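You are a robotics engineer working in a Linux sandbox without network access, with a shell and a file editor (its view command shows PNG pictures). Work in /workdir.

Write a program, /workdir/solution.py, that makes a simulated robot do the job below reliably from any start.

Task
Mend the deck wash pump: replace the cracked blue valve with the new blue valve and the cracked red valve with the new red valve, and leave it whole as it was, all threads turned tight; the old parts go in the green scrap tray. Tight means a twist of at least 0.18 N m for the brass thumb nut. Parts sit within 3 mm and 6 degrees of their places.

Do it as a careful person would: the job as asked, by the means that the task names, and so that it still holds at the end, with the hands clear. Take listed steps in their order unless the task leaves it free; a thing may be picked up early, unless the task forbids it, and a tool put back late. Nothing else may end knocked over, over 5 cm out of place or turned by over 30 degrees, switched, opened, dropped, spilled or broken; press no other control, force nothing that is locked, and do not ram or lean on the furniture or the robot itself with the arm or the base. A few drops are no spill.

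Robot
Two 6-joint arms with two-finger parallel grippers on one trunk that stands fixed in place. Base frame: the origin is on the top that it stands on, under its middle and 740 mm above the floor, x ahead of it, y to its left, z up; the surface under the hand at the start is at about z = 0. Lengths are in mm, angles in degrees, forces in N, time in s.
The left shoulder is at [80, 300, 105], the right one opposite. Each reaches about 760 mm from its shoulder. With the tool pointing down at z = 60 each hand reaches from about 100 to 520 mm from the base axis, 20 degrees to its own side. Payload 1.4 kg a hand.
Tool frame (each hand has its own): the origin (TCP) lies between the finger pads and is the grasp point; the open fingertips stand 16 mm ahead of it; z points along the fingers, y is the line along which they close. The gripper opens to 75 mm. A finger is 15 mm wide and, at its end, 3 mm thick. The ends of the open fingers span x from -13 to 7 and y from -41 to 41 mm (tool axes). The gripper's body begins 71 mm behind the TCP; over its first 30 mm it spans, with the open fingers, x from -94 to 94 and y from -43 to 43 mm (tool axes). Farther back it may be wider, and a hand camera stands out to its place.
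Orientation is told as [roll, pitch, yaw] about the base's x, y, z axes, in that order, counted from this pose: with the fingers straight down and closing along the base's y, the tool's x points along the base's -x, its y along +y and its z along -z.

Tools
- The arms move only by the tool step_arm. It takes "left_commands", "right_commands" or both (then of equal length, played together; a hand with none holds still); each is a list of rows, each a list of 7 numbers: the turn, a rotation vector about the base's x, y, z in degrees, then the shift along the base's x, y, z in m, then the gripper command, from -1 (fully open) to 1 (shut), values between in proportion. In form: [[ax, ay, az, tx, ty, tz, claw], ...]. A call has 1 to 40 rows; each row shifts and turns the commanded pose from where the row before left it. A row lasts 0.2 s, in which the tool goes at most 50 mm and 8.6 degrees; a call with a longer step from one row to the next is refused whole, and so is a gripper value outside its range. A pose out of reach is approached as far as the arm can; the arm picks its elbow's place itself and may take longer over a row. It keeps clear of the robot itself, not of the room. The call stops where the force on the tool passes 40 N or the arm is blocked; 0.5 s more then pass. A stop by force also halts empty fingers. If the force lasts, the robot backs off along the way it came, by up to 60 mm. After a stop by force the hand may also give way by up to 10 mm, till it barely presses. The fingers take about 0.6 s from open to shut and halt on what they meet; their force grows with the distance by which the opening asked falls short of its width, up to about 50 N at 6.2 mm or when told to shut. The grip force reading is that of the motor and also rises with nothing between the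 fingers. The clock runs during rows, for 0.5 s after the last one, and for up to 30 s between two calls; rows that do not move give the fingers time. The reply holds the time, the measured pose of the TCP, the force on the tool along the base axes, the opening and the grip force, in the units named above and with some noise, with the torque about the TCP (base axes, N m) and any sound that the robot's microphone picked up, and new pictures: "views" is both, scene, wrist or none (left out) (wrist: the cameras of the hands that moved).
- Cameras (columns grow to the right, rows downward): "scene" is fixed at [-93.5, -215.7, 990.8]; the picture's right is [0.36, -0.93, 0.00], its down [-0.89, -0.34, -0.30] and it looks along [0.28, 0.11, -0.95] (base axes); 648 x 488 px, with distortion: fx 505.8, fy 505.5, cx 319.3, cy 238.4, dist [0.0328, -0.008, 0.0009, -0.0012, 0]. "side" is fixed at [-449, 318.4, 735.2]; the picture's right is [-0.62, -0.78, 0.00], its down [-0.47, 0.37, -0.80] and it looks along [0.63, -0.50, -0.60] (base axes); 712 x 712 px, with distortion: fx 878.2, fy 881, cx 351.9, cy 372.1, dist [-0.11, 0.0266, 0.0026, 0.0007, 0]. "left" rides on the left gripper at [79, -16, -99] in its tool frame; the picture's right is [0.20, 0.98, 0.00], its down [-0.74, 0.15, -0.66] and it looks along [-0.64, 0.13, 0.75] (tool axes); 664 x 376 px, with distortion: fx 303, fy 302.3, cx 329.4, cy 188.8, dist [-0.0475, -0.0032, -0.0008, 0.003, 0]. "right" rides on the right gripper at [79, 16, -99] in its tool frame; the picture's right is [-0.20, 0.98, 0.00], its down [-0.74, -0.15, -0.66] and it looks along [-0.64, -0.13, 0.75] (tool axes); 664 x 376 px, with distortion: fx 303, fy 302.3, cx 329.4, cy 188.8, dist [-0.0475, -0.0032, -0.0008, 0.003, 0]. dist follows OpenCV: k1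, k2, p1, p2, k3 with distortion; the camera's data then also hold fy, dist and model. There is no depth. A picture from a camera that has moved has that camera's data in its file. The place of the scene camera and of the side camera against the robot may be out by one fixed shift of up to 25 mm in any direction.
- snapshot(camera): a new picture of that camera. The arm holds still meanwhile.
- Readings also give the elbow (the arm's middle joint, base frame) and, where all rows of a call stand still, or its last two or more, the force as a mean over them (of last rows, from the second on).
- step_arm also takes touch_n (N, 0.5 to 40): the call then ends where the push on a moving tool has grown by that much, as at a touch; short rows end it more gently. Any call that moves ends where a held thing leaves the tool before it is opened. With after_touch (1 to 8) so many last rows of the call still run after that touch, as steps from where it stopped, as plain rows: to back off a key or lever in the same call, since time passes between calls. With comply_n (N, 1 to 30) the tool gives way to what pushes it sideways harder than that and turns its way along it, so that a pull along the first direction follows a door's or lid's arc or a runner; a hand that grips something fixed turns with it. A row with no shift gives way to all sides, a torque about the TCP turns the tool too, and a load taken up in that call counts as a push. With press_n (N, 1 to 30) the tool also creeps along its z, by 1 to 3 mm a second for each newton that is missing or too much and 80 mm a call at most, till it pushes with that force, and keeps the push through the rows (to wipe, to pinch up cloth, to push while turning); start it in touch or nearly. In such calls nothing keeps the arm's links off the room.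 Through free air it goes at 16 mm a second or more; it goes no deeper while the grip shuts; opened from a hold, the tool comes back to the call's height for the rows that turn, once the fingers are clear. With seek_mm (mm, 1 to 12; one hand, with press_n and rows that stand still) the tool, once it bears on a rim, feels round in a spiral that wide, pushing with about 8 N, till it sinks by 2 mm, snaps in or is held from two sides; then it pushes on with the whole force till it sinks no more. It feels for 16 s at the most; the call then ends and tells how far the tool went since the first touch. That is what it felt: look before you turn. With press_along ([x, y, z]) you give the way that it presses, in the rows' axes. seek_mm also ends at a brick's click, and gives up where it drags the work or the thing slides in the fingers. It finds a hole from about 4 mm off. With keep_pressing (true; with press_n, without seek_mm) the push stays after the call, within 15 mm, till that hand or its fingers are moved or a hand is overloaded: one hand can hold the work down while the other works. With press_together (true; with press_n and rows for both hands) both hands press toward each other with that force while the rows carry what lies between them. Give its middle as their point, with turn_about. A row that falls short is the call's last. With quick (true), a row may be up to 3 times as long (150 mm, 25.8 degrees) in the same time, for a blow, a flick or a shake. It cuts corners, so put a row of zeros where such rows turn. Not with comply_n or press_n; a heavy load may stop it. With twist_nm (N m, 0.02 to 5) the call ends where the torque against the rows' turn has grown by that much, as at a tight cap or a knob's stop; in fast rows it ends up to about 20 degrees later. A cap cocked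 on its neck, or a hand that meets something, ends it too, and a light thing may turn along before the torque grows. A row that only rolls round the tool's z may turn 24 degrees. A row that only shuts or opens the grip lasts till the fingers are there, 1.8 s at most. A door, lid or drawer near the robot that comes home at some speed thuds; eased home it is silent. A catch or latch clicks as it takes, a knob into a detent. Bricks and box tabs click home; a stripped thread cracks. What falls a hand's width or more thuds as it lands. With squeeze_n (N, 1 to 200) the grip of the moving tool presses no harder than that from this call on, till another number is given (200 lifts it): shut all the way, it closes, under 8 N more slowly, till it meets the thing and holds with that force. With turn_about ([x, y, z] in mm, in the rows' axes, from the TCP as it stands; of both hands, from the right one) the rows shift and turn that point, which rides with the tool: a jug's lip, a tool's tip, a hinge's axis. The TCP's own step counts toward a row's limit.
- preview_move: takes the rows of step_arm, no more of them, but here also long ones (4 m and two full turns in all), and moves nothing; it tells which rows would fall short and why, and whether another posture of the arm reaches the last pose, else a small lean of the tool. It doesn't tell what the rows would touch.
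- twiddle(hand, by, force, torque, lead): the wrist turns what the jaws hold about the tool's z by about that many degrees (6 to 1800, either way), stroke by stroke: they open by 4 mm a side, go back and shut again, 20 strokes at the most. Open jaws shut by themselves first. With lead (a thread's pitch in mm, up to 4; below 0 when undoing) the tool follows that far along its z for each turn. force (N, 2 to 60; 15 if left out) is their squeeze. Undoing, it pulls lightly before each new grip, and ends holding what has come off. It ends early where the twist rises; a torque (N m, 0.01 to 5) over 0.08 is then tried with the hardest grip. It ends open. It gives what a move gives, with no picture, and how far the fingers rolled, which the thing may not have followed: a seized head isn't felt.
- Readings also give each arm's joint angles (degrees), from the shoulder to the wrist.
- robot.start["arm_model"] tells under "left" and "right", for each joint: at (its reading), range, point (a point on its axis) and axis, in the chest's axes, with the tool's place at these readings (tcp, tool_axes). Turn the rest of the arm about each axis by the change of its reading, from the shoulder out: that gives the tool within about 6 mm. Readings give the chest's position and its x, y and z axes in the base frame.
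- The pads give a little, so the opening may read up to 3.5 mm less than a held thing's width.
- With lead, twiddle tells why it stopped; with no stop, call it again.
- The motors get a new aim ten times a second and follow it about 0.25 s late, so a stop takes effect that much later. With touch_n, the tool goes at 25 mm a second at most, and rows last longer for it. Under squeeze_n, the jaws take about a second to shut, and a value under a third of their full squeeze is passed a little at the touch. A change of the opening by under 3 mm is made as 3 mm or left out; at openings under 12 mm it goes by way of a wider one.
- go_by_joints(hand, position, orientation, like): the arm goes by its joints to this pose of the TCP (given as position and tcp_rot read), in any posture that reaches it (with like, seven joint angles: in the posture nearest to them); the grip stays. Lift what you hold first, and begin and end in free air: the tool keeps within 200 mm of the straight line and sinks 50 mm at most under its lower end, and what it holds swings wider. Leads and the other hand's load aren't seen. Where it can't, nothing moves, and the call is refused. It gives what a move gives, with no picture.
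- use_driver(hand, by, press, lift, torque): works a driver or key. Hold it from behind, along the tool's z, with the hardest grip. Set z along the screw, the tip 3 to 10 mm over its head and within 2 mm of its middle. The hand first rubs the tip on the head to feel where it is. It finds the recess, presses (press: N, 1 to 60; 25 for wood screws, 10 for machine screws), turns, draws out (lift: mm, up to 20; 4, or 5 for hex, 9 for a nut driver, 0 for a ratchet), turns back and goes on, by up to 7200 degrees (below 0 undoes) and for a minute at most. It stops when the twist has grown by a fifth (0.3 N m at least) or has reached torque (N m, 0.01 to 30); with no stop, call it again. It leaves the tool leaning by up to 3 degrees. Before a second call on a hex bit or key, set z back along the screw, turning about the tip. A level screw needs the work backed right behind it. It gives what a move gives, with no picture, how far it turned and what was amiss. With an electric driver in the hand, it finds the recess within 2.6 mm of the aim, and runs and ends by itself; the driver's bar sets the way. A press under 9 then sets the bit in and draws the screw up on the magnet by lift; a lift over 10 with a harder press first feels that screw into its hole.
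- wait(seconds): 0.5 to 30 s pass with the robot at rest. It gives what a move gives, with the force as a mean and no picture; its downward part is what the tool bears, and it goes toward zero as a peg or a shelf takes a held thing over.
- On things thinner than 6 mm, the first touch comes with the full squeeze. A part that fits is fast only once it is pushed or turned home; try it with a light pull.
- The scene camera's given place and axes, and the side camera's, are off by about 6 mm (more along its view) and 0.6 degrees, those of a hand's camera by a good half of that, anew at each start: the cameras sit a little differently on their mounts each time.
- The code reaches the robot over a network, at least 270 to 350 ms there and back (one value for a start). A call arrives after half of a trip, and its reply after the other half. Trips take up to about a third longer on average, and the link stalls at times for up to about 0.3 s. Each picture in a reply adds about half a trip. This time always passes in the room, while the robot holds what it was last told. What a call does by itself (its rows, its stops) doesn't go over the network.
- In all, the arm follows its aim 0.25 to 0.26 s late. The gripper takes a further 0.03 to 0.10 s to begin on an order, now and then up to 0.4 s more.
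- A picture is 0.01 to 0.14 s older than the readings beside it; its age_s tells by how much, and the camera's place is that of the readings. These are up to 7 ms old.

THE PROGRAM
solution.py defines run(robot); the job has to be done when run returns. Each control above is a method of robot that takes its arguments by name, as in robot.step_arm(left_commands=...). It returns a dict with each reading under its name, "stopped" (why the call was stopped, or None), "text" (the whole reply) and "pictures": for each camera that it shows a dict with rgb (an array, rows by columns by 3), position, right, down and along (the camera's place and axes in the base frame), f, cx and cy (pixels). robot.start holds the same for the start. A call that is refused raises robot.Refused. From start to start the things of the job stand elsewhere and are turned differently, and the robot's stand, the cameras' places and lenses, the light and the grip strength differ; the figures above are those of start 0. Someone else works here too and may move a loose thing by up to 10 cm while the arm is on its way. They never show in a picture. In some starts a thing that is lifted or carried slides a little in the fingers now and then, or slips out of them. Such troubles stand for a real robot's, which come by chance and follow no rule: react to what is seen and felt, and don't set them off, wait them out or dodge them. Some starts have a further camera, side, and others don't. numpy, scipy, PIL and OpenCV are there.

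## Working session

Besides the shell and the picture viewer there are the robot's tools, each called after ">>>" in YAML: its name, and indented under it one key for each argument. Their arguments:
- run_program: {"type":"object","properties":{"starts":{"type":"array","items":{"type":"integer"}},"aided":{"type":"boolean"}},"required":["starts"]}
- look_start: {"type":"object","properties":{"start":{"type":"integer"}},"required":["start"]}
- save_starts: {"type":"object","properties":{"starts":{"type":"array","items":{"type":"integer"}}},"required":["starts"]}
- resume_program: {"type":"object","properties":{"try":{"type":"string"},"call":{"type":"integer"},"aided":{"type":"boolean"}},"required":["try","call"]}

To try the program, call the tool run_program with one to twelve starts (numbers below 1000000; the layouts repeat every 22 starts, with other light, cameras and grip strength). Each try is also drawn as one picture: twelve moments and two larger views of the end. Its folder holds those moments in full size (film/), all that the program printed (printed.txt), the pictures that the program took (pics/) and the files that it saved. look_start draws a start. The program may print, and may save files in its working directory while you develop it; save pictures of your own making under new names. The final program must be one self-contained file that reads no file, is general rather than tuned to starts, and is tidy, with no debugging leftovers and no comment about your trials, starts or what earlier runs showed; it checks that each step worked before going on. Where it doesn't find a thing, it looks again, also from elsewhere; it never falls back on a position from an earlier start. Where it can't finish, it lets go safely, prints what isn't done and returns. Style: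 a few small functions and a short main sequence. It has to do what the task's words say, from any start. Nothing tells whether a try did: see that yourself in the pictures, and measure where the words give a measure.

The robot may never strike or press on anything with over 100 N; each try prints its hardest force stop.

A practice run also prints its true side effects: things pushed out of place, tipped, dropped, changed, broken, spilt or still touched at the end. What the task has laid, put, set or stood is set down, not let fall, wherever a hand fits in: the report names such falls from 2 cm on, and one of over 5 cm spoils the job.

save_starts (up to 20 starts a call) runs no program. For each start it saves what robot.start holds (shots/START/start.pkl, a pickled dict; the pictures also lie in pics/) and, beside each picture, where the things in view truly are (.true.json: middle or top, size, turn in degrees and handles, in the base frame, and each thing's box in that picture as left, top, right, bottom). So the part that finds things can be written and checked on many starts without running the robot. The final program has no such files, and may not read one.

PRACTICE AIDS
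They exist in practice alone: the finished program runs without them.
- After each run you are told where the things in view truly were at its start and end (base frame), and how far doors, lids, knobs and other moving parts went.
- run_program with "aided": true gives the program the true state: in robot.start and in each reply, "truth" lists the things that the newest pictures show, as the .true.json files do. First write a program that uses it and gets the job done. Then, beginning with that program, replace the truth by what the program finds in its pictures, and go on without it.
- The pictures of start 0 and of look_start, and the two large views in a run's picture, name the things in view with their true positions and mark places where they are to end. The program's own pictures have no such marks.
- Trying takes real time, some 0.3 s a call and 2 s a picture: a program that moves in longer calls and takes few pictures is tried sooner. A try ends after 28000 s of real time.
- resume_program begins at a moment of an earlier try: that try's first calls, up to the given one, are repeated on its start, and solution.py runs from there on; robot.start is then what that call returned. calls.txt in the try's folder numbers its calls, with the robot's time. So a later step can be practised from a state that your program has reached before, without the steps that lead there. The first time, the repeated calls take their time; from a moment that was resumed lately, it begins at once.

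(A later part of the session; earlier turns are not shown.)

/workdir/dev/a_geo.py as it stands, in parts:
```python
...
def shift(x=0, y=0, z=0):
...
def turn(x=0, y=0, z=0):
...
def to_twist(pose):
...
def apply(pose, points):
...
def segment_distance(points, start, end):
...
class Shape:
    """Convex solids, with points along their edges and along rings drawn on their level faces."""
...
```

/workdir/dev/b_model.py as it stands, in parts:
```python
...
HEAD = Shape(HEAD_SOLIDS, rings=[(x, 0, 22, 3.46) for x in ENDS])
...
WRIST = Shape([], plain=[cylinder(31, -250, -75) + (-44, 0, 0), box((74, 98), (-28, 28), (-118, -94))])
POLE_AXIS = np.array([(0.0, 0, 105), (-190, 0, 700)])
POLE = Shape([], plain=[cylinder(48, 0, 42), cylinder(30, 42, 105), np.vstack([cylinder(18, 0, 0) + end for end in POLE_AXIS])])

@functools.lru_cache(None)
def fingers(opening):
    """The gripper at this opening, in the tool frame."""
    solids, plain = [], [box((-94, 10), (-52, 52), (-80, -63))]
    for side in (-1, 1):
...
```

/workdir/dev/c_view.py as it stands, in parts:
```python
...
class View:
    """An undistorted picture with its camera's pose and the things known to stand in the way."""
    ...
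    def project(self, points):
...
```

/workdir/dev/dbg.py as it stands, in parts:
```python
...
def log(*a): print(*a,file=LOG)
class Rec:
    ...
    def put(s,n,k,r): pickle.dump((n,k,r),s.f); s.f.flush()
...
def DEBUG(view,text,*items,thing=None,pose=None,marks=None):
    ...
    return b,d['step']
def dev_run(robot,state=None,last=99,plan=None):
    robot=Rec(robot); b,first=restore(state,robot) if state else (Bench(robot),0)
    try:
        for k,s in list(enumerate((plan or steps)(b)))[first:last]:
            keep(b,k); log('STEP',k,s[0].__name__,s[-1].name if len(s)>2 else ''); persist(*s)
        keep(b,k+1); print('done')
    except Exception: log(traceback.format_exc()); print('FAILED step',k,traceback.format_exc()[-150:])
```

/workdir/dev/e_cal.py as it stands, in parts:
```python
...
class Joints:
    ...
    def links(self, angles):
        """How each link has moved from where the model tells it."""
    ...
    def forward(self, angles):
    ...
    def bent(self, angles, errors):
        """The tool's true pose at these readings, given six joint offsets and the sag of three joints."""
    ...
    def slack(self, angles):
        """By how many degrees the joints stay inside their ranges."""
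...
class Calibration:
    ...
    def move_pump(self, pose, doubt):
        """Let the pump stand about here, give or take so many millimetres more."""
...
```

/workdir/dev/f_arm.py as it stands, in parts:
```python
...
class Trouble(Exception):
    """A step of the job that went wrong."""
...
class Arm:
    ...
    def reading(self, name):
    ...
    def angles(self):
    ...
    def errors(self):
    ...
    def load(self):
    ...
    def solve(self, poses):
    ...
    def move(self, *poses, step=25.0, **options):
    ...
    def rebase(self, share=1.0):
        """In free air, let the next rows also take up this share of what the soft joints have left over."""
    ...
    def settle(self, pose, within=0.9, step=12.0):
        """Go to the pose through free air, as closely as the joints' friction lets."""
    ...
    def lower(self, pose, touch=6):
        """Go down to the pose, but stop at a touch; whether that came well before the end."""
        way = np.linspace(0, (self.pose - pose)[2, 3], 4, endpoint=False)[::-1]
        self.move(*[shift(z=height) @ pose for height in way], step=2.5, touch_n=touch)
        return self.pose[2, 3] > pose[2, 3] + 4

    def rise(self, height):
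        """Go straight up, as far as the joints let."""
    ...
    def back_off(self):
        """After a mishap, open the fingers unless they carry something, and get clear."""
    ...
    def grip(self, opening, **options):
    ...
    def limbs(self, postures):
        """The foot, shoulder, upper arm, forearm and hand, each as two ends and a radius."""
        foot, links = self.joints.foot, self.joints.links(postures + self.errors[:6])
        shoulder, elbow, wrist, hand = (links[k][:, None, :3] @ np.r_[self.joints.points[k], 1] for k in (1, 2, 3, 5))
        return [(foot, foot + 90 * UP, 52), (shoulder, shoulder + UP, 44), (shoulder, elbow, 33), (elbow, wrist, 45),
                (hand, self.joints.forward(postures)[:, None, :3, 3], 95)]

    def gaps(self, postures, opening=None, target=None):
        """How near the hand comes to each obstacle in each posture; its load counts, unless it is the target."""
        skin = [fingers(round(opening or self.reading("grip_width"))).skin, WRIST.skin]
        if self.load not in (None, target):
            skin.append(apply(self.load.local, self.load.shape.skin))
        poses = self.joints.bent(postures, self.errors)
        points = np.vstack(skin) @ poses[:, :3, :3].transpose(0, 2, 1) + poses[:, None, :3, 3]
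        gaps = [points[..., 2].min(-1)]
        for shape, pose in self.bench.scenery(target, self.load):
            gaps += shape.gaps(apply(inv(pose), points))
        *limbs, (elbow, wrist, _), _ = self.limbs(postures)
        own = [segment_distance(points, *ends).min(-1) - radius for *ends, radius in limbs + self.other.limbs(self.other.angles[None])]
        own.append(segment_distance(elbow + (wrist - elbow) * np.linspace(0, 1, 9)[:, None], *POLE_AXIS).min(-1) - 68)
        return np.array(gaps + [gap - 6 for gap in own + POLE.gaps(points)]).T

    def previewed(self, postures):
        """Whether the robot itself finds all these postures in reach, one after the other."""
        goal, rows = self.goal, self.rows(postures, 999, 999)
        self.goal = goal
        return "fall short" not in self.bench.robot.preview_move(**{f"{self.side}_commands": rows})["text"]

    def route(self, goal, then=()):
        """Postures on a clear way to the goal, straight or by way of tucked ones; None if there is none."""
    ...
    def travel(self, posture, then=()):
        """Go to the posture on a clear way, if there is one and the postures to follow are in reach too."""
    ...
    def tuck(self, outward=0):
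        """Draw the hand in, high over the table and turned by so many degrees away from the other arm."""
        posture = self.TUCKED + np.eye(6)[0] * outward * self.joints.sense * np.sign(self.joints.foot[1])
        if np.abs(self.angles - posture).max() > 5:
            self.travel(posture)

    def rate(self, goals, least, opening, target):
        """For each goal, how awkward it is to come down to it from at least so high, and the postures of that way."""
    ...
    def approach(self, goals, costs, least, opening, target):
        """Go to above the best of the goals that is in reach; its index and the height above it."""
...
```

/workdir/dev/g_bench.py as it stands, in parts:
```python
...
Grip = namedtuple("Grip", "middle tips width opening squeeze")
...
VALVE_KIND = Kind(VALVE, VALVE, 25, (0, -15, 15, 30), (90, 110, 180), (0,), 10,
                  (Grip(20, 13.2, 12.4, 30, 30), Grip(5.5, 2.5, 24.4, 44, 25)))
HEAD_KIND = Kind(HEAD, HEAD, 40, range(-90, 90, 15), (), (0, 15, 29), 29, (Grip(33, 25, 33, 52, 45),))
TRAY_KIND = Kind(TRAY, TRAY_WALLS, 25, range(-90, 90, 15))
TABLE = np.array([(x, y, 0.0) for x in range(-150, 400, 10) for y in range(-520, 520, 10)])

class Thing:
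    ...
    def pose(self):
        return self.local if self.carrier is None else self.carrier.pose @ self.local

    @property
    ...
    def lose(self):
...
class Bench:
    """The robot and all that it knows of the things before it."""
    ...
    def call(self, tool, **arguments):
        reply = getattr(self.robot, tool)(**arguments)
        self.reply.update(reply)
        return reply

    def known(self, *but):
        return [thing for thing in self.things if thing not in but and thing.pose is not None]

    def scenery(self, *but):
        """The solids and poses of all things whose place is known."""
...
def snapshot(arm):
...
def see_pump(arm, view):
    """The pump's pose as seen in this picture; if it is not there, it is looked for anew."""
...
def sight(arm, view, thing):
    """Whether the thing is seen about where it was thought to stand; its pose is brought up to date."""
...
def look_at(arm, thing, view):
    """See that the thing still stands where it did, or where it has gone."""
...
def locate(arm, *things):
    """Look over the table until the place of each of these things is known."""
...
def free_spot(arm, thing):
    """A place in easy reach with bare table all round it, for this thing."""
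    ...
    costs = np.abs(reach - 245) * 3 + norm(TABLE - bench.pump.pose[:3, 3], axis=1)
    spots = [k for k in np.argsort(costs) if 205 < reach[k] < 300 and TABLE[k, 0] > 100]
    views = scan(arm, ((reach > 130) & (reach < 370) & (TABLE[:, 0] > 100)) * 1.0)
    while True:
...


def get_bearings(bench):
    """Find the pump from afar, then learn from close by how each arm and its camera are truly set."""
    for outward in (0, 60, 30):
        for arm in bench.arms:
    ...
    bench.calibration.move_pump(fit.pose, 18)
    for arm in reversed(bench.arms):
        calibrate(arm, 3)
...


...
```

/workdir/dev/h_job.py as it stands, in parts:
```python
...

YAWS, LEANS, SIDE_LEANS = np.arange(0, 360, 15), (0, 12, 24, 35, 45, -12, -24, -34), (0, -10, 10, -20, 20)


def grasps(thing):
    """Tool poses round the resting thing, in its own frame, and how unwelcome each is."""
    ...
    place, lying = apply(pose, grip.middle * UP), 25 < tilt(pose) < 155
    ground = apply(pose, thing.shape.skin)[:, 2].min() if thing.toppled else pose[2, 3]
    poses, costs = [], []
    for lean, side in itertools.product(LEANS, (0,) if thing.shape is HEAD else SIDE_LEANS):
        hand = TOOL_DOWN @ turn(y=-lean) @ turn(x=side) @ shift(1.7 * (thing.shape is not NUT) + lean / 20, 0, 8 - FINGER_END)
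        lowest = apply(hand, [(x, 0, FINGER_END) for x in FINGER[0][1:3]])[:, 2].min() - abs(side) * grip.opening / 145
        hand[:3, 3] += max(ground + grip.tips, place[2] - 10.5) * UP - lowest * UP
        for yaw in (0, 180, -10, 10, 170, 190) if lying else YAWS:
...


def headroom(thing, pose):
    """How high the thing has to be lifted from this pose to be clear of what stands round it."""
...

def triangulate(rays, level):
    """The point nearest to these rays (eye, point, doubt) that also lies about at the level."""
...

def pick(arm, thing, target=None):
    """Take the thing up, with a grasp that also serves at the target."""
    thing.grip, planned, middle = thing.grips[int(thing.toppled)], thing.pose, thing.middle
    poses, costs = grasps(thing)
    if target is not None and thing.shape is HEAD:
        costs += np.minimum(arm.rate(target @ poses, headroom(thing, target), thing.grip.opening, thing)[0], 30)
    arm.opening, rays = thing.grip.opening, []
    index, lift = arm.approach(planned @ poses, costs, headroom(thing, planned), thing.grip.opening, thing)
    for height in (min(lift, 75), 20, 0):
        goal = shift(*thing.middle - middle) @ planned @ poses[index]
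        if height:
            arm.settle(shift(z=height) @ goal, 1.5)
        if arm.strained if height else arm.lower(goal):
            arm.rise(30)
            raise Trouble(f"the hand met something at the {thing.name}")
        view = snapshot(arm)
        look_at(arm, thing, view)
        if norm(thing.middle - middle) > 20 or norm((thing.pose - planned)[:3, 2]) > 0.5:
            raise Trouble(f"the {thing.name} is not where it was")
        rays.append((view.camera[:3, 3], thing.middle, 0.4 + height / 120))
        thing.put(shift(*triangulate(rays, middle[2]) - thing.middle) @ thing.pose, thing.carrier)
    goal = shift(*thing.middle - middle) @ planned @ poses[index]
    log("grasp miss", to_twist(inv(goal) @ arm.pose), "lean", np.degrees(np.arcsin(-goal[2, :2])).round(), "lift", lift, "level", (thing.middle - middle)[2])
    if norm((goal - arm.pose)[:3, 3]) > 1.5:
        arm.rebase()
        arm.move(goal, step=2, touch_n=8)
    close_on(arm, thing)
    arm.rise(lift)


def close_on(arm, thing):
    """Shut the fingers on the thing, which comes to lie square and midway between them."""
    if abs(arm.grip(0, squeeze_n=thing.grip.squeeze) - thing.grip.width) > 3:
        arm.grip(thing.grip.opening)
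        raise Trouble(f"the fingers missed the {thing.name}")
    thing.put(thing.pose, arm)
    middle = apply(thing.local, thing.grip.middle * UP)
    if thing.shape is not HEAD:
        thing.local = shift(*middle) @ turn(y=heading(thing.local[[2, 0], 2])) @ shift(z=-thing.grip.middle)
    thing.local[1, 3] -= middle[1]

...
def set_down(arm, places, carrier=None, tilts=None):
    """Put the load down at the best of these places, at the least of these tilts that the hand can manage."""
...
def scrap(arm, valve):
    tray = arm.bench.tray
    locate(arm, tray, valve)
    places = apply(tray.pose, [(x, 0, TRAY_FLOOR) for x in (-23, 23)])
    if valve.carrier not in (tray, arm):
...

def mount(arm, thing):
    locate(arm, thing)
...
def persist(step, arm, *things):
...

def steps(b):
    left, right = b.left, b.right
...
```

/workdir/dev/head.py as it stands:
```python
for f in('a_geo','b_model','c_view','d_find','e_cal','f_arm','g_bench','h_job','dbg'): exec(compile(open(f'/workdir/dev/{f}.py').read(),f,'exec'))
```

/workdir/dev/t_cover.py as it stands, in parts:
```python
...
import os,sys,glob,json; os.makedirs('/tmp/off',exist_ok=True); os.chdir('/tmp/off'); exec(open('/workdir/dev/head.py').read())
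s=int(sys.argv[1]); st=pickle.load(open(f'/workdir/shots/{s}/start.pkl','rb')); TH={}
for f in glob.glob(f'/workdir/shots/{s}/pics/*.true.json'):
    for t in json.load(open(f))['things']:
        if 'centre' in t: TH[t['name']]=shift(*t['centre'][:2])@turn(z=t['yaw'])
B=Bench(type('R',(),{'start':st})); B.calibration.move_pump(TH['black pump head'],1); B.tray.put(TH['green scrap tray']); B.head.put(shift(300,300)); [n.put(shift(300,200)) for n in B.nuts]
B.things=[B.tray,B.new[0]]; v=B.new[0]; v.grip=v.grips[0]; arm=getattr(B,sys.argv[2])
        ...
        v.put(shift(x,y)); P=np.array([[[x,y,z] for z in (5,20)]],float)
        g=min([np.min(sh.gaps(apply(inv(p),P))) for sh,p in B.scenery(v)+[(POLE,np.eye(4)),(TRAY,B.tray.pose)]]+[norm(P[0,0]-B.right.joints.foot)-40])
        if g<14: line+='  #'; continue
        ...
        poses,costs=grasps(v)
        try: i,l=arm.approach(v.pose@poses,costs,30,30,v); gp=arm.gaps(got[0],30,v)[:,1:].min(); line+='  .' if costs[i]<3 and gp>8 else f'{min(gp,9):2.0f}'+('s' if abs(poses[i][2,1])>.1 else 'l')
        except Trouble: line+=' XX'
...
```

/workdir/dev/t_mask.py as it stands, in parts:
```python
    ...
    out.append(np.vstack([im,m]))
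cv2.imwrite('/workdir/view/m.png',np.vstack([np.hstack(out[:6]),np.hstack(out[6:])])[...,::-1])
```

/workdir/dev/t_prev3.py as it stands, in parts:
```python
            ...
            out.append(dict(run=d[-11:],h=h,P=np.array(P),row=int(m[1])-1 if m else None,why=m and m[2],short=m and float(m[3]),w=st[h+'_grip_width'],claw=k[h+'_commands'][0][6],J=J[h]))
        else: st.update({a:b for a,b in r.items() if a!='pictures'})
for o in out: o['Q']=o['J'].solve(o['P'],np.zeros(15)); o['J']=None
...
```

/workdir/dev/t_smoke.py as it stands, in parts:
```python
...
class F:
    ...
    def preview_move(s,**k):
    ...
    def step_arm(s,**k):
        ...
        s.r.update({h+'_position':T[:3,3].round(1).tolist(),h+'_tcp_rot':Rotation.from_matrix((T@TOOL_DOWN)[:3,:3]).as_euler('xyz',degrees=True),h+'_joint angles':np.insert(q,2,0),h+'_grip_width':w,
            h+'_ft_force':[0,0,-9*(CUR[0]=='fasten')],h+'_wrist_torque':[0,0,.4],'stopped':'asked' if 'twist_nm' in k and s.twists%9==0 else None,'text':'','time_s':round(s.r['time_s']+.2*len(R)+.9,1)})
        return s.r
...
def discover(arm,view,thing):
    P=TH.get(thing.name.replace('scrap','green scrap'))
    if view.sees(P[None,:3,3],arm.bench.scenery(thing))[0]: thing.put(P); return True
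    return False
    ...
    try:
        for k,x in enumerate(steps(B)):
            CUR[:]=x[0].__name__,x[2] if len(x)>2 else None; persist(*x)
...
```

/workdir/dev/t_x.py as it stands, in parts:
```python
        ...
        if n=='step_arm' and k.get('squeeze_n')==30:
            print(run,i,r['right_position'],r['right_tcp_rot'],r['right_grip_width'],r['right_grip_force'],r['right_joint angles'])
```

```bash
cd /workdir; cat > dev/t_prev5.py <<'E'
import os,sys,re; os.makedirs('/tmp/off',exist_ok=True); os.chdir('/tmp/off'); exec(open('/workdir/dev/head.py').read())
T,Q,bad,W,R,F=pickle.load(open('/tmp/F.dat','rb')); foot=np.array([60,-300,0.])
other=(F['fing-pole0']<9)|(F['fore-pole']<77)|(F['w5-pole']<80)|(F['cam-foot']<65)|(F['cam-pole2']<3)|(F['body-pole2']<3)|(F['wrist-foot']<85)|(F['fing-pole2']<18)
k=~other&(F['fing-box45']<60); T,bad,W,R=T[k],bad[k],W[k],R[k]; print(k.sum(),bad.sum())
def pts(w):
    s=fingers(int(w)).skin; return s[s[:,2]>-47]
def score(g):
    o=np.argsort(g); c=np.cumsum(np.where(bad[o],1,-1)); i=c.argmax(); return bad.sum()-c[i],g[o][i]
from scipy.optimize import differential_evolution as de
for wmode in ('read',30,75):
    P=[apply(t,pts(round(w,-1) if wmode=='read' else wmode))-foot for t,w in zip(T,W)]; n=min(map(len,P)); P=np.array([p[np.argsort(norm(p,axis=1))[:n]] for p in P])
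    def gb(v): return norm(np.maximum(np.abs(P-(v[3],0,0))-v[:3],0),axis=-1).min(-1)
    def gc(v): return segment_distance(P,np.array([v[2],-v[0],v[1]]),np.array([v[2],v[0],v[1]])).min(-1)
    for nm,g,b in (('box',gb,[(0,60),(50,130),(0,80),(-10,10)]),('caps',gc,[(20,120),(-10,60),(-10,10)])):
        r=de(lambda v:score(g(v))[0],b,maxiter=12,popsize=8,seed=0,polish=False); print(wmode,nm,r.x,score(g(r.x)))
E
python dev/t_prev5.py
```

```text
1052 448
read box [ 32.95 107.26  50.44  -1.  ] (np.int64(45), np.float64(6.406149342623003))
read caps [87.06 16.57  4.22] (np.int64(56), np.float64(48.068389038057056))
30 box [ 32.49 127.38  51.36  -3.94] (np.int64(66), np.float64(5.8267286880716185))
30 caps [114.06  28.56   6.98] (np.int64(77), np.float64(36.47769475988221))
75 box [ 23.   102.85  46.91   2.27] (np.int64(68), np.float64(12.609164086725972))
75 caps [89.39 24.42  9.72] (np.int64(86), np.float64(37.63856784241541))
```

```bash
cd /workdir; cat > /tmp/v.py <<'E'
import os; os.chdir('/tmp/off'); exec(open('/workdir/dev/head.py').read())
out=[]
xs,ys=np.arange(-160,420,5.),np.arange(580,360,-2.)
for s in range(22):
    st=pickle.load(open(f'/workdir/shots/{s}/start.pkl','rb')); v=View(st['pictures']['scene'])
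    P=np.array([[(x,y,0) for y in ys] for x in xs[::-1]]); im=cv2.remap((255*(v.rgb/255.)**.7).astype(np.uint8),v.project(P).astype(np.float32),None,cv2.INTER_LINEAR)
    im=cv2.resize(im,(110,232))
    for y in (500,450,400): im[::4,int((580-y)/2)]=(255,0,0)
    cv2.putText(im,str(s),(2,12),0,.45,(0,255,0)); out.append(im)
cv2.imwrite('/workdir/view/m.png',np.vstack([np.hstack(out[:11]),np.hstack(out[11:])])[...,::-1])
E
python /tmp/v.py
```

```text
(no output)
```

View /workdir/view/m.png

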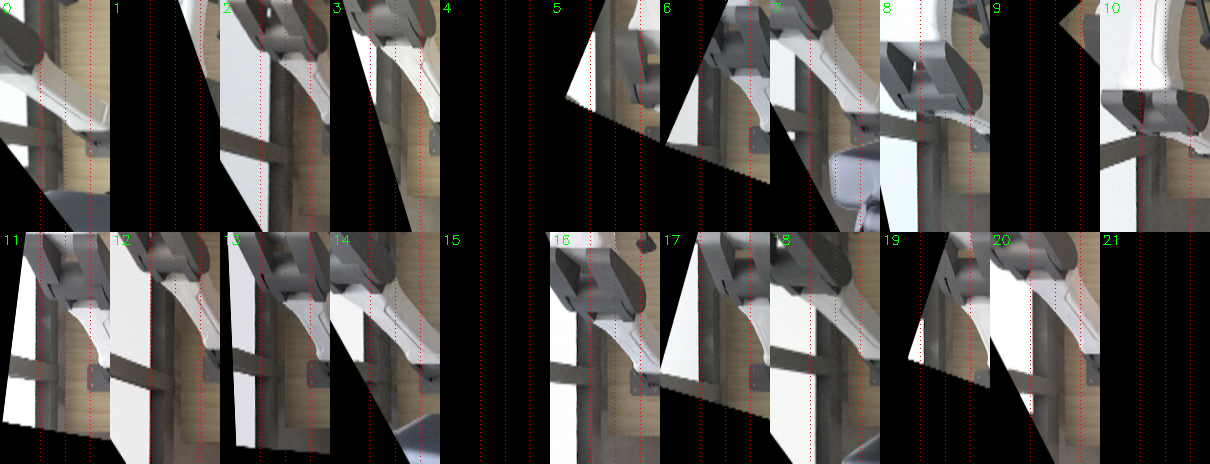

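```bash
cd /workdir; for d in runs/020_* runs/018_*; do echo "$d: $(grep -E '^set down|^grasp miss' $d/out.txt | sed -E 's/grasp miss.*level (.{1,5}).*/g\1/; s/set down (.*) \[.* ([-0-9.]+) *\] tilt.*/S(\1)\2/; s/ valve//; s/thumb //; s/pump //; s/cracked /c/; s/new /n/' | tr '\n' ' ')"; done; grep -E "valve" runs/020_start17/out.txt | grep -v '#.*step' | sed -n '1,14p' | cut -c1-170
```

```text
runs/020_start11: g0.338 S(nblue)-5.59 
runs/020_start13: g0.613 S(nblue)-1.07 g2.494 g-0.71 S(nred)-3.57 
runs/020_start15: 
runs/020_start17: g0.947 g0.398 g0.622 S(nblue)-5.87 g0.206 g0.735 S(nred)-6.06 
runs/020_start18: g0.634 S(nblue)-6.73 g0.399 S(nred)-3.26 
runs/020_start21: g0.360 S(nblue)-7.06 g-0.28 S(nred)-1.64 
runs/020_start5: g0.599 S(nblue)-1.49 g-0.45 S(nred)-2.97 
runs/020_start8: g0.317 S(nblue)-4.59 g-0.11 S(nred)-3.84 
runs/018_start0: S(nut)-2.6 S(nut)-1.63 g-0.11 S(head)-1.16 g0.319 S(cblue)0.21 g1.537 g-0.17 S(cred)-0.93 
runs/018_start1: S(nut)-1.44 S(nut)-4.43 g0.477 S(head)-1.72 g0.091 S(cblue)1.49 g-0.30 g1.632 g0.080 S(cred)1.9 g0.059 g-0.87 g-0.20 g-0.04 
runs/018_start3: S(nut)-1.47 S(nut)-2.48 g0.496 S(head)-1.49 g-0.14 g0.647 g-0.84 g-0.15 g-0.59 g0.133 S(cred)1.15 g0.039 g-0.88 g-1.57 
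runs/018_start9: S(nut)-1.13 S(nut)-1.21 g-0.34 S(head)-2.93 g-0.02 S(cblue)1.17 g-0.09 g-0.05 S(cred)0.2 g0.301 g-1.29 g-0.65 g-0.03 
STEP 1 locate new red valve
[d015 #33] new blue valve 0.41 25 col 0.73 t0 d [-2.1   1.78 -0.  ] true [-70.0, -85.0, 13.0] y-118 t0 err [-1.5 -7.4 -0.5]
[d016 #33] new blue valve 0.18 7 col 0.20 t0 d [-2.6  -6.45 -0.  ] true [-70.0, -85.0, 13.0] y-118 t0 err [403.2  58.6  -0.5]
[d017 #33] new red valve 0.46 29 col 0.80 t0 d [-2.26  2.14 -0.  ] true [30.0, -135.0, 13.0] y-92 t0 err [-2.  -6.2 -0.5]
[d018 #33] new red valve 0.13 5 col 0.30 t0 d [-2.01  9.97  0.  ] true [30.0, -135.0, 13.0] y-92 t0 err [289.9  87.4  -0.5]
STEP 2 park new blue valve
[d021 #40] new blue valve 0.55 37 col 0.85 t0 d [-8.   7.1  0. ] true [-70.0, -85.0, 13.0] y-118 t0 err [-9.5 -0.3 -0.5]
[d022 #44] new blue valve 0.43 40 col 0.89 t0 d [-1.55 -2.62  0.  ] true [-70.0, -85.0, 13.0] y-118 t0 err [-11.1  -2.9  -0.5]
[d023 #46] new blue valve 0.42 42 col 0.89 t0 d [-0.79 -0.19  0.  ] true [-70.0, -85.0, 13.0] y-118 t0 err [-11.1  -2.5   0. ]
TROUBLE the fingers missed the new blue valve
[d024 #58] new blue valve 0.58 39 col 0.89 t0 d [0.81 1.78 0.  ] true [-71.0, -85.0, 13.0] y-118 t0 err [-8.7 -0.6  0.4]
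[d025 #62] new blue valve 0.47 39 col 0.87 t0 d [-0.38 -1.29  0.  ] true [-71.0, -85.0, 13.0] y-118 t0 err [-9.1 -1.9  0.4]
[d026 #64] new blue valve 0.41 40 col 0.90 t0 d [-0.51 -0.87  0.  ] true [-71.0, -85.0, 13.0] y-118 t0 err [-9.4 -2.5  0.6]
TROUBLE the fingers missed the new blue valve
```

```bash
cd /workdir; mkdir -p dev/old4; cp dev/[a-h]_*.py dev/dbg.py dev/old4/; cat > /tmp/e.py <<'E'
import sys; sys.path.insert(0,'/workdir/dev'); from sub import sub
sub('dev/b_model.py',('''

@functools.lru_cache(None)
def fingers''','''ARM_BASES = Shape([], plain=[box((19, 101), (y - 105, y + 105), (0, 55)) for y in (-300, 300)])
WALL_Y = 440


@functools.lru_cache(None)
def fingers'''))
s=open('/workdir/dev/f_arm.py').read()
a=s.index('    def gaps(self'); b=s.index('    def previewed')
sub('dev/f_arm.py',(s[a:b],'''    def gaps(self, postures, opening=None, target=None):
        """How near the arm comes to each obstacle in each posture; its load counts, unless it is the target.

        The robot keeps clear of itself by its readings, so those gaps are reckoned without the calibration."""
        skin = [fingers(round(opening or self.reading("grip_width"))).skin, WRIST.skin]
        if self.load not in (None, target):
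            skin.append(apply(self.load.local, self.load.shape.skin))
        points, told = (np.vstack(skin) @ poses[:, :3, :3].transpose(0, 2, 1) + poses[:, None, :3, 3]
                        for poses in (self.joints.bent(postures, self.errors), self.joints.forward(postures)))
        *limbs, (elbow, wrist, _), (hand, _, _) = self.limbs(postures)
        forearm = np.hstack([elbow + (wrist - elbow) * np.linspace(0, 1, 9)[:, None], hand])
        gaps = [points[..., 2].min(-1), WALL_Y - np.maximum(points[..., 1].max(-1), forearm[..., 1].max(-1) + 40)]
        for shape, pose in self.bench.scenery(target, self.load):
            gaps += shape.gaps(apply(inv(pose), points))
        own = [segment_distance(told, *ends).min(-1) - radius for *ends, radius in limbs + self.other.limbs(self.other.angles[None])]
        own += [segment_distance(forearm, *POLE_AXIS).min(-1) - 70, *ARM_BASES.gaps(told), *np.minimum(POLE.gaps(points), POLE.gaps(told))]
        return np.array(gaps + [gap - 7 for gap in own]).T

'''),
('''        foot, links = self.joints.foot, self.joints.links(postures + self.errors[:6])
        shoulder, elbow, wrist, hand = (links[k][:, None, :3] @ np.r_[self.joints.points[k], 1] for k in (1, 2, 3, 5))
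        return [(foot, foot + 90 * UP, 52),''','''        foot, links = self.joints.foot, self.joints.links(postures)
        shoulder, elbow, wrist, hand = (links[k][:, None, :3] @ np.r_[self.joints.points[k], 1] for k in (1, 2, 3, 4))
        return [(foot, foot + 90 * UP, 56),'''),
('''        self.move(*[shift(z=height) @ pose for height in way], step=2.5, touch_n=touch)
        return self.pose[2, 3] > pose[2, 3] + 4''','''        return self.move(*[shift(z=height) @ pose for height in way], step=2.5, touch_n=touch)'''),
('but stop at a touch; whether that came well before the end.','but stop at a touch; whether there was one.'),
('''turned by so many degrees away from the other arm."""
        posture = self.TUCKED + np.eye(6)[0] * outward * self.joints.sense * np.sign(self.joints.foot[1])
''','''turned by so many degrees away from the other arm, if there is room."""
        posture = self.TUCKED + np.eye(6)[0] * outward * self.joints.sense * np.sign(self.joints.foot[1])
        if self.gaps(posture[None]).min() < 0:
            posture = self.TUCKED
'''))
sub('dev/g_bench.py',('for y in range(-520, 520, 10)','for y in range(-520, WALL_Y, 10)'),
('''        return self.local if self.carrier is None else self.carrier.pose @ self.local
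''','''        if self.carrier is None:
            return self.local
        return None if self.carrier.pose is None else self.carrier.pose @ self.local
'''),
('and TABLE[k, 0] > 100]','and TABLE[k, 0] > 100 and TABLE[k, 1] < WALL_Y - 130]'),
('Grip(20, 13.2, 12.4, 30, 30)','Grip(20, 13.2, 12.4, 32, 30)'))
s=open('/workdir/dev/h_job.py').read()
a=s.index('def triangulate'); b=s.index('def close_on')
sub('dev/h_job.py',(s[a:b],'''def pick(arm, thing, target=None):
    """Take the thing up, with a grasp that also serves at the target."""
    def goal(height):
        return shift(*thing.middle - middle + height * UP) @ planned @ poses[index]

    thing.grip, planned, middle = thing.grips[int(thing.toppled)], thing.pose, thing.middle
    poses, costs = grasps(thing)
    if target is not None and thing.shape is HEAD:
        costs += np.minimum(arm.rate(target @ poses, headroom(thing, target), thing.grip.opening, thing)[0], 30)
    feel = 0 if thing.shape is HEAD or thing.carrier is arm.bench.pump else tip_height(thing)
    arm.opening = thing.grip.opening
    index, lift = arm.approach(shift(z=-feel) @ planned @ poses, costs, headroom(thing, planned) + feel, thing.grip.opening, thing)
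    for height in (min(lift - feel, 75), 20):
        arm.settle(goal(height), 1.5)
        if arm.strained:
            raise Trouble(f"the hand met something over the {thing.name}")
        look_at(arm, thing, snapshot(arm))
        if norm(thing.middle - middle) > 20 or norm((thing.pose - planned)[:3, 2]) > 0.5:
            raise Trouble(f"the {thing.name} is not where it was")
    if arm.lower(goal(-feel - 10 if feel else 0)) and (arm.pose - goal(-feel))[2, 3] > 7:
        raise Trouble(f"the hand met something at the {thing.name}")
    if feel:
        log("level", (arm.pose - goal(-feel))[2, 3] + FLEX)
        thing.put(shift(z=(arm.pose - goal(-feel))[2, 3] + FLEX) @ thing.pose, thing.carrier)
        arm.move(goal(2), step=5)
        arm.rebase()
    see_closely(arm, thing)
    arm.rebase()
    arm.move(goal(0), step=2, touch_n=8)
    log("grasp miss", to_twist(inv(goal(0)) @ arm.pose), "lean", np.degrees(np.arcsin(-goal(0)[2, :2])).round(), "lift", lift)
    close_on(arm, thing)
    arm.rise(lift - feel)


def see_closely(arm, thing):
    view = snapshot(arm)
    if thing.carrier is arm.bench.pump:
        see_pump(arm, view)
    if not sight(arm, view, thing):
        raise Trouble(f"the {thing.name} is not between the fingers")


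'''),
('''def grasps(thing):''','''def ground_of(thing):
    return apply(thing.pose, thing.shape.skin)[:, 2].min() if thing.toppled else thing.pose[2, 3]


def tip_height(thing):
    """How high over the ground the fingertips are to stand when they shut on the thing."""
    return max(thing.grip.tips, apply(thing.pose, thing.grip.middle * UP)[2] - 10.5 - ground_of(thing))


def grasps(thing):'''),
('''    ground = apply(pose, thing.shape.skin)[:, 2].min() if thing.toppled else pose[2, 3]
    poses, costs = [], []
''','''    tips, poses, costs = ground_of(thing) + tip_height(thing), [], []
'''),
('hand[:3, 3] += max(ground + grip.tips, place[2] - 10.5) * UP - lowest * UP','hand[2, 3] += tips - lowest'),
('(0, -10, 10, -20, 20)\n','(0, -10, 10, -20, 20)\nFLEX = 1.5  # mm by which the readings go on past a touch\n'))
E
python /tmp/e.py; sed -i 's/-9\*(CUR/-9*(CUR/' dev/t_smoke.py; python - <<'E'
import pickle,numpy as np
st=pickle.load(open('/workdir/shots/11/start.pkl','rb')); print(np.array(st['arm_model']['right']['point']))
E
```

```text
[[  60.  -300.   -40.9]
 [  80.  -299.9    0. ]
 [  80.  -299.9    0. ]
 [ 191.  -299.4  239.6]
 [ 441.8 -298.3  266.4]
 [ 481.3 -298.2  192.4]
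 [ 441.8 -298.2  157.1]]
```

```bash
cd /workdir; sed -i 's/i,l=arm.approach(v.pose@poses,costs,30,30,v); gp=arm.gaps(got\[0\],30,v)\[:,1:\].min()/i,l=arm.approach(shift(z=-13.2)@v.pose@poses,costs,43,32,v); gp=arm.gaps(got[0],32,v)[:,1:].min()/; s/norm(P\[0,0\]-B.right.joints.foot)-40/norm(np.maximum(np.abs(P[0,0]-B.right.joints.foot)-(36,100,9),0))/' dev/t_cover.py; (time python dev/t_cover.py 11 right) 2>&1 | grep -v '^$\|user\|sys'
```

```text
-120   .  .  .  .  .  .  .  .  .  .  .  .  .  .  .  .  .  .  .  .
-100   .  .  . 9s  .  .  .  .  .  .  .  .  .  .  .  .  .  .  .  .
 -80  8s 5s 2s 9s  .  .  .  .  .  .  .  .  .  .  .  .  .  .  .  .
 -60  XX  # 2l 2s  .  .  .  .  .  .  .  .  .  .  .  .  .  .  .  .
 -40   #  #  #  # 1s  .  .  .  .  .  .  .  .  . 9s  . 6s 9s 9s 9s
 -20   #  #  #  # 0s 6s  .  .  .  .  .  .  . 9s 7s 1s XX XX 7s 9s
   0   #  #  #  #  # 8s  .  .  .  . 3l 2l 2s 1s XX XX XX XX XX 1s
  20   #  #  #  # XX 8l  .  . 7l 3s XX  #  #  #  #  #  #  #  #  #
  40   #  #  #  # 0s 9l  .  . 7l 3s XX  #  #  #  #  #  #  #  #  #
  60  XX  # XX XX 6s 9s  . 9l 7l 1s XX  #  #  #  #  #  #  #  #  #
  80  4s XX XX 1s 4s 2l  # 4s 7l 3s XX  #  #  #  #  #  #  #  #  #
 100  2l 2l  #  #  #  #  # 1l 7l 1s XX  #  #  #  #  #  #  #  #  #
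 120   #  #  #  #  #  #  #  # 3l 3s 3l 2l 2s 1s XX XX XX XX XX 1s
 140   #  #  #  #  #  #  #  # 0l 6s  .  . 7s 0s 1s XX XX 0s 7s 9s
 160   #  #  #  #  #  #  #  # 2l 4l 7l 7s 0l 3s  #  #  #  . 9s  .
 180   #  #  #  #  #  #  #  # 0l 6l  #  #  #  #  #  #  #  .  .  .
 200   #  #  #  #  #  #  #  #  . 7s  #  #  #  #  #  #  #  .  .  .
 220   #  #  #  #  # 7l 8l  .  .  .  #  #  #  #  #  #  #  .  .  .
 240   . 7l  .  .  .  .  .  .  .  .  #  #  #  #  #  #  #  #  .  .
 260   .  .  .  .  .  .  .  .  .  .  .  #  #  #  #  #  #  #  .  .
real	7m40.858s
```

```bash
cd /workdir; cat > /tmp/e.py <<'E'
import sys; sys.path.insert(0,'/workdir/dev'); from sub import sub
s=open('/workdir/dev/h_job.py').read()
a=s.index('def steps(b)')
sub('dev/h_job.py',(s[a:],'''def withdraw(arm):
    """Stand any load down, on a free place or else right where it is, and draw the hand back."""
    with contextlib.suppress(Trouble):
        if arm.load:
            set_down(arm, [free_spot(arm, arm.load)])
    with contextlib.suppress(Trouble):
        if arm.load:
            arm.lower(shift(z=-arm.load.pose[2, 3] - 8) @ arm.pose)
            arm.load.lose()
            arm.back_off()
        arm.tuck()


def plan(bench):
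    """The steps of the job, each with the arm that is to try it first and the things that it concerns."""
    left, right, (left_nut, right_nut) = bench.left, bench.right, bench.nuts
    return [(get_bearings, right), (locate, right, bench.tray, *bench.new),
            (park, right, right_nut), (park, left, left_nut), (park, left, bench.head),
            (scrap, right, bench.old[0]), (mount, right, bench.new[0]),
            (scrap, right, bench.old[1]), (mount, right, bench.new[1]),
            (mount, left, bench.head), (fasten, left, left_nut), (fasten, right, right_nut),
            (check_scrap, right, *bench.old)]


def run(robot):
    bench = Bench(robot)
    steps = plan(bench)
    try:
        while steps:
            persist(*steps[0])
            steps.pop(0)
        print("The pump is mended and the cracked valves are in the scrap tray.")
    except Trouble as trouble:
        print(f"Stopped, because {trouble}. Not done:")
        for step, _, *things in steps:
            print("-", step.__name__.replace("_", " "), ", ".join(thing.name for thing in things))
    for arm in bench.arms:
        withdraw(arm)
'''),
('''def mount(arm, thing):''','''def check_scrap(arm, *valves):
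    """Look afresh where the tray and the valves are, and put back any that is not in it."""
    for thing in (*valves, arm.bench.tray):
        if thing.pose is not None and thing is not arm.load:
            thing.lose()
    for valve in valves:
        scrap(arm, valve)


def mount(arm, thing):'''),
('''    locate(arm, tray, valve)
''','''    locate(arm, tray)
    locate(arm, valve)
'''))
sub('dev/g_bench.py',('''        reply = getattr(self.robot, tool)(**arguments)
        self.reply.update(reply)
''','''        try:
            reply = getattr(self.robot, tool)(**arguments)
        except self.robot.Refused as refusal:
            for arm in self.arms:
                arm.goal = arm.told
            raise Trouble(f"the robot refused a call ({refusal})") from refusal
        self.reply.update(reply)
'''),
('''def get_bearings(bench):
    """Find the pump from afar, then learn from close by how each arm and its camera are truly set."""
''','''def get_bearings(first):
    """Find the pump from afar, then learn from close by how each arm and its camera are truly set."""
    bench = first.bench
'''),('for arm in reversed(bench.arms):','for arm in (first.other, first):'))
sub('dev/f_arm.py',('self.bench.robot.preview_move(**{f"{self.side}_commands": rows})','self.bench.call("preview_move", **{f"{self.side}_commands": rows})'))
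sub('dev/dbg.py',('(plan or steps)(b)','(steps or plan)(b)'),('last=99,plan=None','last=99,steps=None'),
("""traceback.format_exc()[-150:])""","""traceback.format_exc()[-150:])
    if last==99:
        for arm in b.arms: withdraw(arm)"""))
E
python /tmp/e.py; sed -i 's/enumerate(steps(B))/enumerate(plan(B))/; s/P=TH.get(thing.name.replace(.scrap.,.green scrap.))/P=TH.get(thing.name.replace("scrap","green scrap"),thing.last)/; s/thing.put(P); return True/thing.put(P,arm.bench.tray if "crack" in thing.name else None); return True/; s/s.twists%9==0 else None/s.twists%9==0 or "touch_n" in k and 0 else None/' dev/t_smoke.py
cat > dev/build.py <<'E'
import re
out=open('/workdir/dev/top.py').read()
for i,f in enumerate(('a_geo','b_model','c_view','d_find','e_cal','f_arm','g_bench','h_job')):
    out+=open(f'/workdir/dev/{f}.py').read().strip('\n')+'\n\n\n'
out=re.sub(r'(?m)^ *(DEBUG|log)\(.*\n','',out).rstrip('\n')+'\n'
open('/workdir/final.py','w').write(out); compile(out,'final','exec'); print(out.count('\n'),'lines, longest',max(map(len,out.split('\n'))))
E
cat > dev/top.py <<'E'
"""Mend the deck wash pump: nuts off, head off, both valves changed, head on, nuts tight.

Things are found by fitting their known shapes to the edges in the hand cameras' pictures. Each sight
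of the pump also refines the arms' calibration. Each step checks its result and is taken up again, from
where things then stand, if it has gone wrong.
"""

E
python dev/build.py; cat > solution.py <<'E'
exec(open('/workdir/dev/head.py').read())
def run(robot):
    dev_run(robot,steps=lambda b:plan(b)[:2]+[(park,b.right,v) for v in b.new])
E
timeout 500 python dev/t_smoke.py 11 15
```

```text
1564 lines, longest 144
11 [ 250.01 -140.07] [219.93 110.  ] [289.95 209.98] step 8 mount the left hand finds no way in for the new red valve 396.5 55s
15 [259.97 -79.97] [239.98 130.03] [299.98 240.01] step 6 mount the left hand finds no way in for the new blue valve 316.8 35s
```

```bash
cd /workdir; grep TROUBLE /tmp/off/out.txt | head -14; cat > dev/t_one.py <<'E'
"""t_one.py START: why the new valves are (not) in reach"""
import os,sys,glob,json; os.makedirs('/tmp/off',exist_ok=True); os.chdir('/tmp/off'); exec(open('/workdir/dev/head.py').read())
for s in map(int,sys.argv[1:]):
  st=pickle.load(open(f'/workdir/shots/{s}/start.pkl','rb')); TH={}
  for f in glob.glob(f'/workdir/shots/{s}/pics/*.true.json'):
    for t in json.load(open(f))['things']:
        if 'centre' in t: TH[t['name']]=shift(*t['centre'][:2])@turn(z=t['yaw'])
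  B=Bench(type('R',(),{'start':st})); B.calibration.move_pump(TH['black pump head'],1); B.tray.put(TH['green scrap tray']); B.things=[B.tray,*B.new]; arm=B.right
  for v in B.new: v.put(TH[v.name]); v.grip=v.grips[0]
  for v in B.new:
    poses,costs=grasps(v); G=shift(z=-13.2)@v.pose@poses; t=time.time(); a,lines=arm.rate(G,43,32,v); k=np.argsort(a+costs)
    print(s,v.name,v.pose[:2,3],'feasible',np.isfinite(a).sum(),f'{time.time()-t:.0f}s',end=' ')
    i=k[0]; g=arm.gaps(lines[i],32,v).min(0); print(f'cost {costs[i]:.0f}+{a[i]:.0f} lean',np.degrees(np.arcsin(-G[i][2,:2])).round(),'lift',arm.LIFTS[len(lines[i])-1],'gaps',{j-len(g):round(float(x)) for j,x in enumerate(g) if x<10 and j},'route',end=' ')
    arm.previewed=lambda p:True; print([arm.route(lines[i][0]) is not None for i in k[:3]])
E
python dev/t_one.py 11 15
```

```text
TROUBLE the right hand finds no way in for the new red valve
TROUBLE the left hand finds no way in for the new red valve
TROUBLE the right hand finds no way in for the new red valve
TROUBLE the left hand finds no way in for the new red valve
TROUBLE the right hand finds no way in for the new red valve
TROUBLE the left hand finds no way in for the new red valve
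TROUBLE the right hand finds no way in for the new red valve
TROUBLE the left hand finds no way in for the new red valve
TROUBLE the right hand finds no way in for the new red valve
TROUBLE the left hand finds no way in for the new red valve
TROUBLE the right hand finds no way in for the new blue valve
TROUBLE the left hand finds no way in for the new blue valve
TROUBLE the right hand finds no way in for the new blue valve
TROUBLE the left hand finds no way in for the new blue valve
11 new blue valve [ 49. -79.] feasible 60 6s cost 5+7 lean [-24.   9.] lift 135 gaps {} route [True, True, True]
11 new red valve [  87. -175.] feasible 0 5s cost 0+inf lean [-0. -0.] lift 0 gaps {-27: 10, -21: 5, -14: -40, -13: -37, -12: -26, -5: -24} route [False, False, False]
15 new blue valve [ 117. -250.] feasible 0 3s cost 0+inf lean [-0. -0.] lift 0 gaps {-14: -49, -13: -44, -12: -33, -5: -19} route [False, False, False]
15 new red valve [  27. -167.] feasible 40 4s cost 1+13 lean [-12.  -0.] lift 105 gaps {-5: 3} route [True, True, True]
```

```bash
cd /workdir; cat > dev/t_two.py <<'E'
"""t_two.py START colour arm SIDE: best reachable grasp by random search"""
import os,sys,glob,json; os.makedirs('/tmp/off',exist_ok=True); os.chdir('/tmp/off'); exec(open('/workdir/dev/head.py').read())
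def setup(s):
  st=pickle.load(open(f'/workdir/shots/{s}/start.pkl','rb')); TH={}
  for f in glob.glob(f'/workdir/shots/{s}/pics/*.true.json'):
    for t in json.load(open(f))['things']:
        if 'centre' in t: TH[t['name']]=shift(*t['centre'][:2])@turn(z=t['yaw'])
  B=Bench(type('R',(),{'start':st})); B.calibration.move_pump(TH['black pump head'],1); B.tray.put(TH['green scrap tray']); B.things=[B.tray,*B.new]
  for v in B.new: v.put(TH[v.name]); v.grip=v.grips[0]
  return B
rng=np.random.default_rng(0)
for s,c in ((11,1),(15,0)):
 for side in ('right','left'):
  for S in (0.1,20,40):
    B=setup(s); arm=getattr(B,side); v=B.new[c]
    if side=='left': B.reply['right_joint angles']=np.insert(Arm.TUCKED+np.eye(6)[0]*-75*B.right.joints.sense,2,0)
    def ev(X):
        G=np.array([shift(*v.pose[:2,3],15)@turn(z=y)@TOOL_DOWN@turn(y=-l)@turn(x=sd)@shift(0,0,-12) for y,l,sd in X]); Q=arm.solve(G); ok=arm.joints.slack(Q)>2.5
        g=np.full((len(X),1),-99.)
        if ok.any(): gg=arm.gaps(Q[ok],20,v); gg[:,0]+=6; g=np.full((len(X),gg.shape[1]),-99.); g[ok]=gg
        return g,Q
    lo,hi=np.array([0,-50,-S]),np.array([360,70,S]); X=rng.uniform(lo,hi,(400,3))
    for it in range(4):
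        g,Q=ev(X); k=np.argsort(-g.min(1))[:10]; best=X[k[0]],g[k[0]],Q[k[0]]; X=np.vstack([X[k],np.clip(np.repeat(X[k],12,0)+rng.normal(size=(120,3))*8/(it+1),lo-(99,0,0),hi+(99,0,0))])
    x,g,q=best; print(s,v.pose[:2,3],side,S,x.round(),'gap',g.min().round(1),{j-len(g):round(float(a)) for j,a in enumerate(g) if a<g.min()+4},q.round(),flush=True)
E
timeout 550 python dev/t_two.py
```

```text
11 [  87. -175.] right 0.1 [107. -19.   0.] gap 2.5 {-27: 3, -12: 3, -6: 5, -5: 2} [ 91.   2. 133.  64.  95. -15.]
11 [  87. -175.] right 20 [112. -15.   1.] gap 1.8 {-13: 4, -12: 2, -5: 2} [ 93.  -3. 136.  62.  96. -19.]
11 [  87. -175.] right 40 [180.  20. -39.] gap 0.8 {-27: 2, -25: 3, -5: 1} [  82.   14.  125.   83.   80. -110.]
11 [  87. -175.] left 0.1 [267.  52.   0.] gap 0.7 {-27: 1, -25: 2} [ 85.  18. 122. -13.  83.  -5.]
11 [  87. -175.] left 20 [337.  43.  20.] gap 0.3 {-6: 4, -5: 0, -3: 2, -1: 4} [ 94.  22. 110.   9. 120.  53.]
11 [  87. -175.] left 40 [306.  29.  31.] gap 1.9 {-27: 2, -21: 5, -5: 3} [ 78.  24. 107.  10.  72.  22.]
15 [ 117. -250.] right 0.1 [ 29. -46.  -0.] gap -2.4 {-29: -1, -20: -2, -17: 0, -12: -2, -5: -2} [ 33.  22. 131.  73.  87.   3.]
15 [ 117. -250.] right 20 [358. -34.  19.] gap -0.4 {-20: 0, -14: 0, -12: 3, -5: 0} [ 28.  13. 135.  71.  90.  25.]
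15 [ 117. -250.] right 40 [358. -13.  40.] gap 0.2 {-14: 0, -5: 0} [ 51.  11. 135.  74. 105.  53.]
15 [ 117. -250.] left 0.1 [207.  55.  -0.] gap 0.4 {-29: 2, -18: 0, -17: 2, -5: 0} [ 72.  62.  40.  65.  36. -76.]
15 [ 117. -250.] left 20 [175.  43. -19.] gap 2.9 {-18: 6, -17: 4, -11: 3, -5: 3} [  74.   67.   27.   79.   44. -102.]
15 [ 117. -250.] left 40 [172.  44. -23.] gap 3.0 {-18: 6, -17: 4, -11: 3, -5: 3} [  73.   63.   38.   72.   42. -103.]
```

```bash
cd /workdir; cat > dev/p_prev.py <<'E'
import json,glob
def setup(s):
  st=pickle.load(open(f'/workdir/shots/{s}/start.pkl','rb')); TH={}
  for f in glob.glob(f'/workdir/shots/{s}/pics/*.true.json'):
    for t in json.load(open(f))['things']:
        if 'centre' in t: TH[t['name']]=shift(*t['centre'][:2])@turn(z=t['yaw'])
  B=Bench(type('R',(),{'start':st})); B.calibration.move_pump(TH['black pump head'],1); B.tray.put(TH['green scrap tray']); B.things=[B.tray,*B.new]; B.calibration.values[:30]=0
  for v in B.new: v.put(TH[v.name]); v.grip=v.grips[0]
  return B
def run(robot):
  b=Bench(robot); b.calibration.values[:30]=0; rng=np.random.default_rng(1); out=[]
  for side in ('right','left'):
    arm=getattr(b,side); arm.other.tuck(75 if side=='left' else 0); arm.tuck(); arm.grip(20)
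    arm.travel(Arm.TUCKED+np.eye(6)[0]*(40 if side=='right' else -50)*arm.joints.sense)
    for s,c in ((11,1),(15,0)):
      B=setup(s); a=getattr(B,side); v=B.new[c]; X=rng.uniform([0,-50,-30],[360,70,30],(5000,3))
      G=np.array([shift(*v.pose[:2,3],15)@turn(z=y)@TOOL_DOWN@turn(y=-l)@turn(x=sd)@shift(-2,0,-12) for y,l,sd in X]); Q=a.solve(G); ok=a.joints.slack(Q)>1; X,G,Q=X[ok],G[ok],Q[ok]
      g=np.vstack([a.gaps(Q[i:i+200],20,v) for i in range(0,len(Q),200)]); ok=np.flatnonzero((g[:,:-15].min(1)>0)&(g[:,-15:].min(1)>-22))[:220]
      for i in ok:
        q=a.solve([shift(z=z)@G[i] for z in (90,40,0)]); q=q[a.joints.slack(q)>0]; way=np.vstack([np.linspace(arm.angles,q[0],5)[1:],q[1:]])
        goal,rows=arm.goal,arm.rows(way,999,999); arm.goal=goal
        out.append((s,side,X[i],G[i],Q[i],g[i],len(rows),robot.preview_move(**{side+'_commands':rows})['text']))
      pickle.dump(out,open('prev.dat','wb')); print(s,side,len(ok))
E
cat > solution.py <<'E'
exec(open('/workdir/dev/head.py').read())
exec(open('/workdir/dev/p_prev.py').read())
E
```

```text
(no output)
```

>>> run_program:
  starts: [11]
  aided: true

```text
start 11: the program ran to its end; ended at 348 s after 892 calls; force stops 0; side effects: none; picture: runs/021_start11/film.png
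truly, at the start (base frame, mm): deck wash pump middle [156.0, -46.0, 65.0], turned -103.0 degrees; new blue valve middle [49.0, -79.0, 13.0], turned -100.0 degrees; new red valve middle [87.0, -175.0, 13.0], turned -128.0 degrees; black pump head middle [158.0, -47.0, 120.0], turned -103.0 degrees; brass thumb nut middle [171.0, 10.0, 130.0], turned -103.0 degrees; brass thumb nut middle [146.0, -103.0, 130.0], turned -103.0 degrees; green scrap tray top [221.0, -246.0, 4.0], turned 77.0 degrees; green scrap tray middle [221.0, -246.0, 13.0], turned -103.0 degrees; brown plug middle [342.0, -523.0, 7.0], turned 0.0 degrees; purple plug middle [256.0, -523.0, 7.0], turned 0.0 degrees; orange plug middle [299.0, -547.0, 7.0], turned 0.0 degrees; pump leaflet middle [503.0, 7.0, 133.0], turned -98.0 degrees; grey plug middle [213.0, -547.0, 7.0], turned 0.0 degrees
truly, at the end (base frame, mm): deck wash pump middle [156.0, -46.0, 65.0], turned -103.0 degrees; new blue valve middle [49.0, -79.0, 13.0], turned -100.0 degrees; new red valve middle [87.0, -175.0, 13.0], turned -128.0 degrees; black pump head middle [158.0, -47.0, 120.0], turned -103.0 degrees; brass thumb nut middle [171.0, 10.0, 130.0], turned -103.0 degrees; brass thumb nut middle [146.0, -103.0, 130.0], turned -103.0 degrees; green scrap tray top [221.0, -246.0, 4.0], turned 77.0 degrees; grey plug middle [213.0, -547.0, 7.0], turned 0.0 degrees; purple plug middle [256.0, -523.0, 7.0], turned 0.0 degrees; orange plug middle [299.0, -547.0, 7.0], turned 0.0 degrees; brown plug middle [342.0, -523.0, 7.0], turned 0.0 degrees; green scrap tray middle [221.0, -246.0, 13.0], turned -103.0 degrees; pump leaflet middle [503.0, 7.0, 133.0], turned -98.0 degrees
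11 right 220
15 right 220
11 left 220
15 left 220
```

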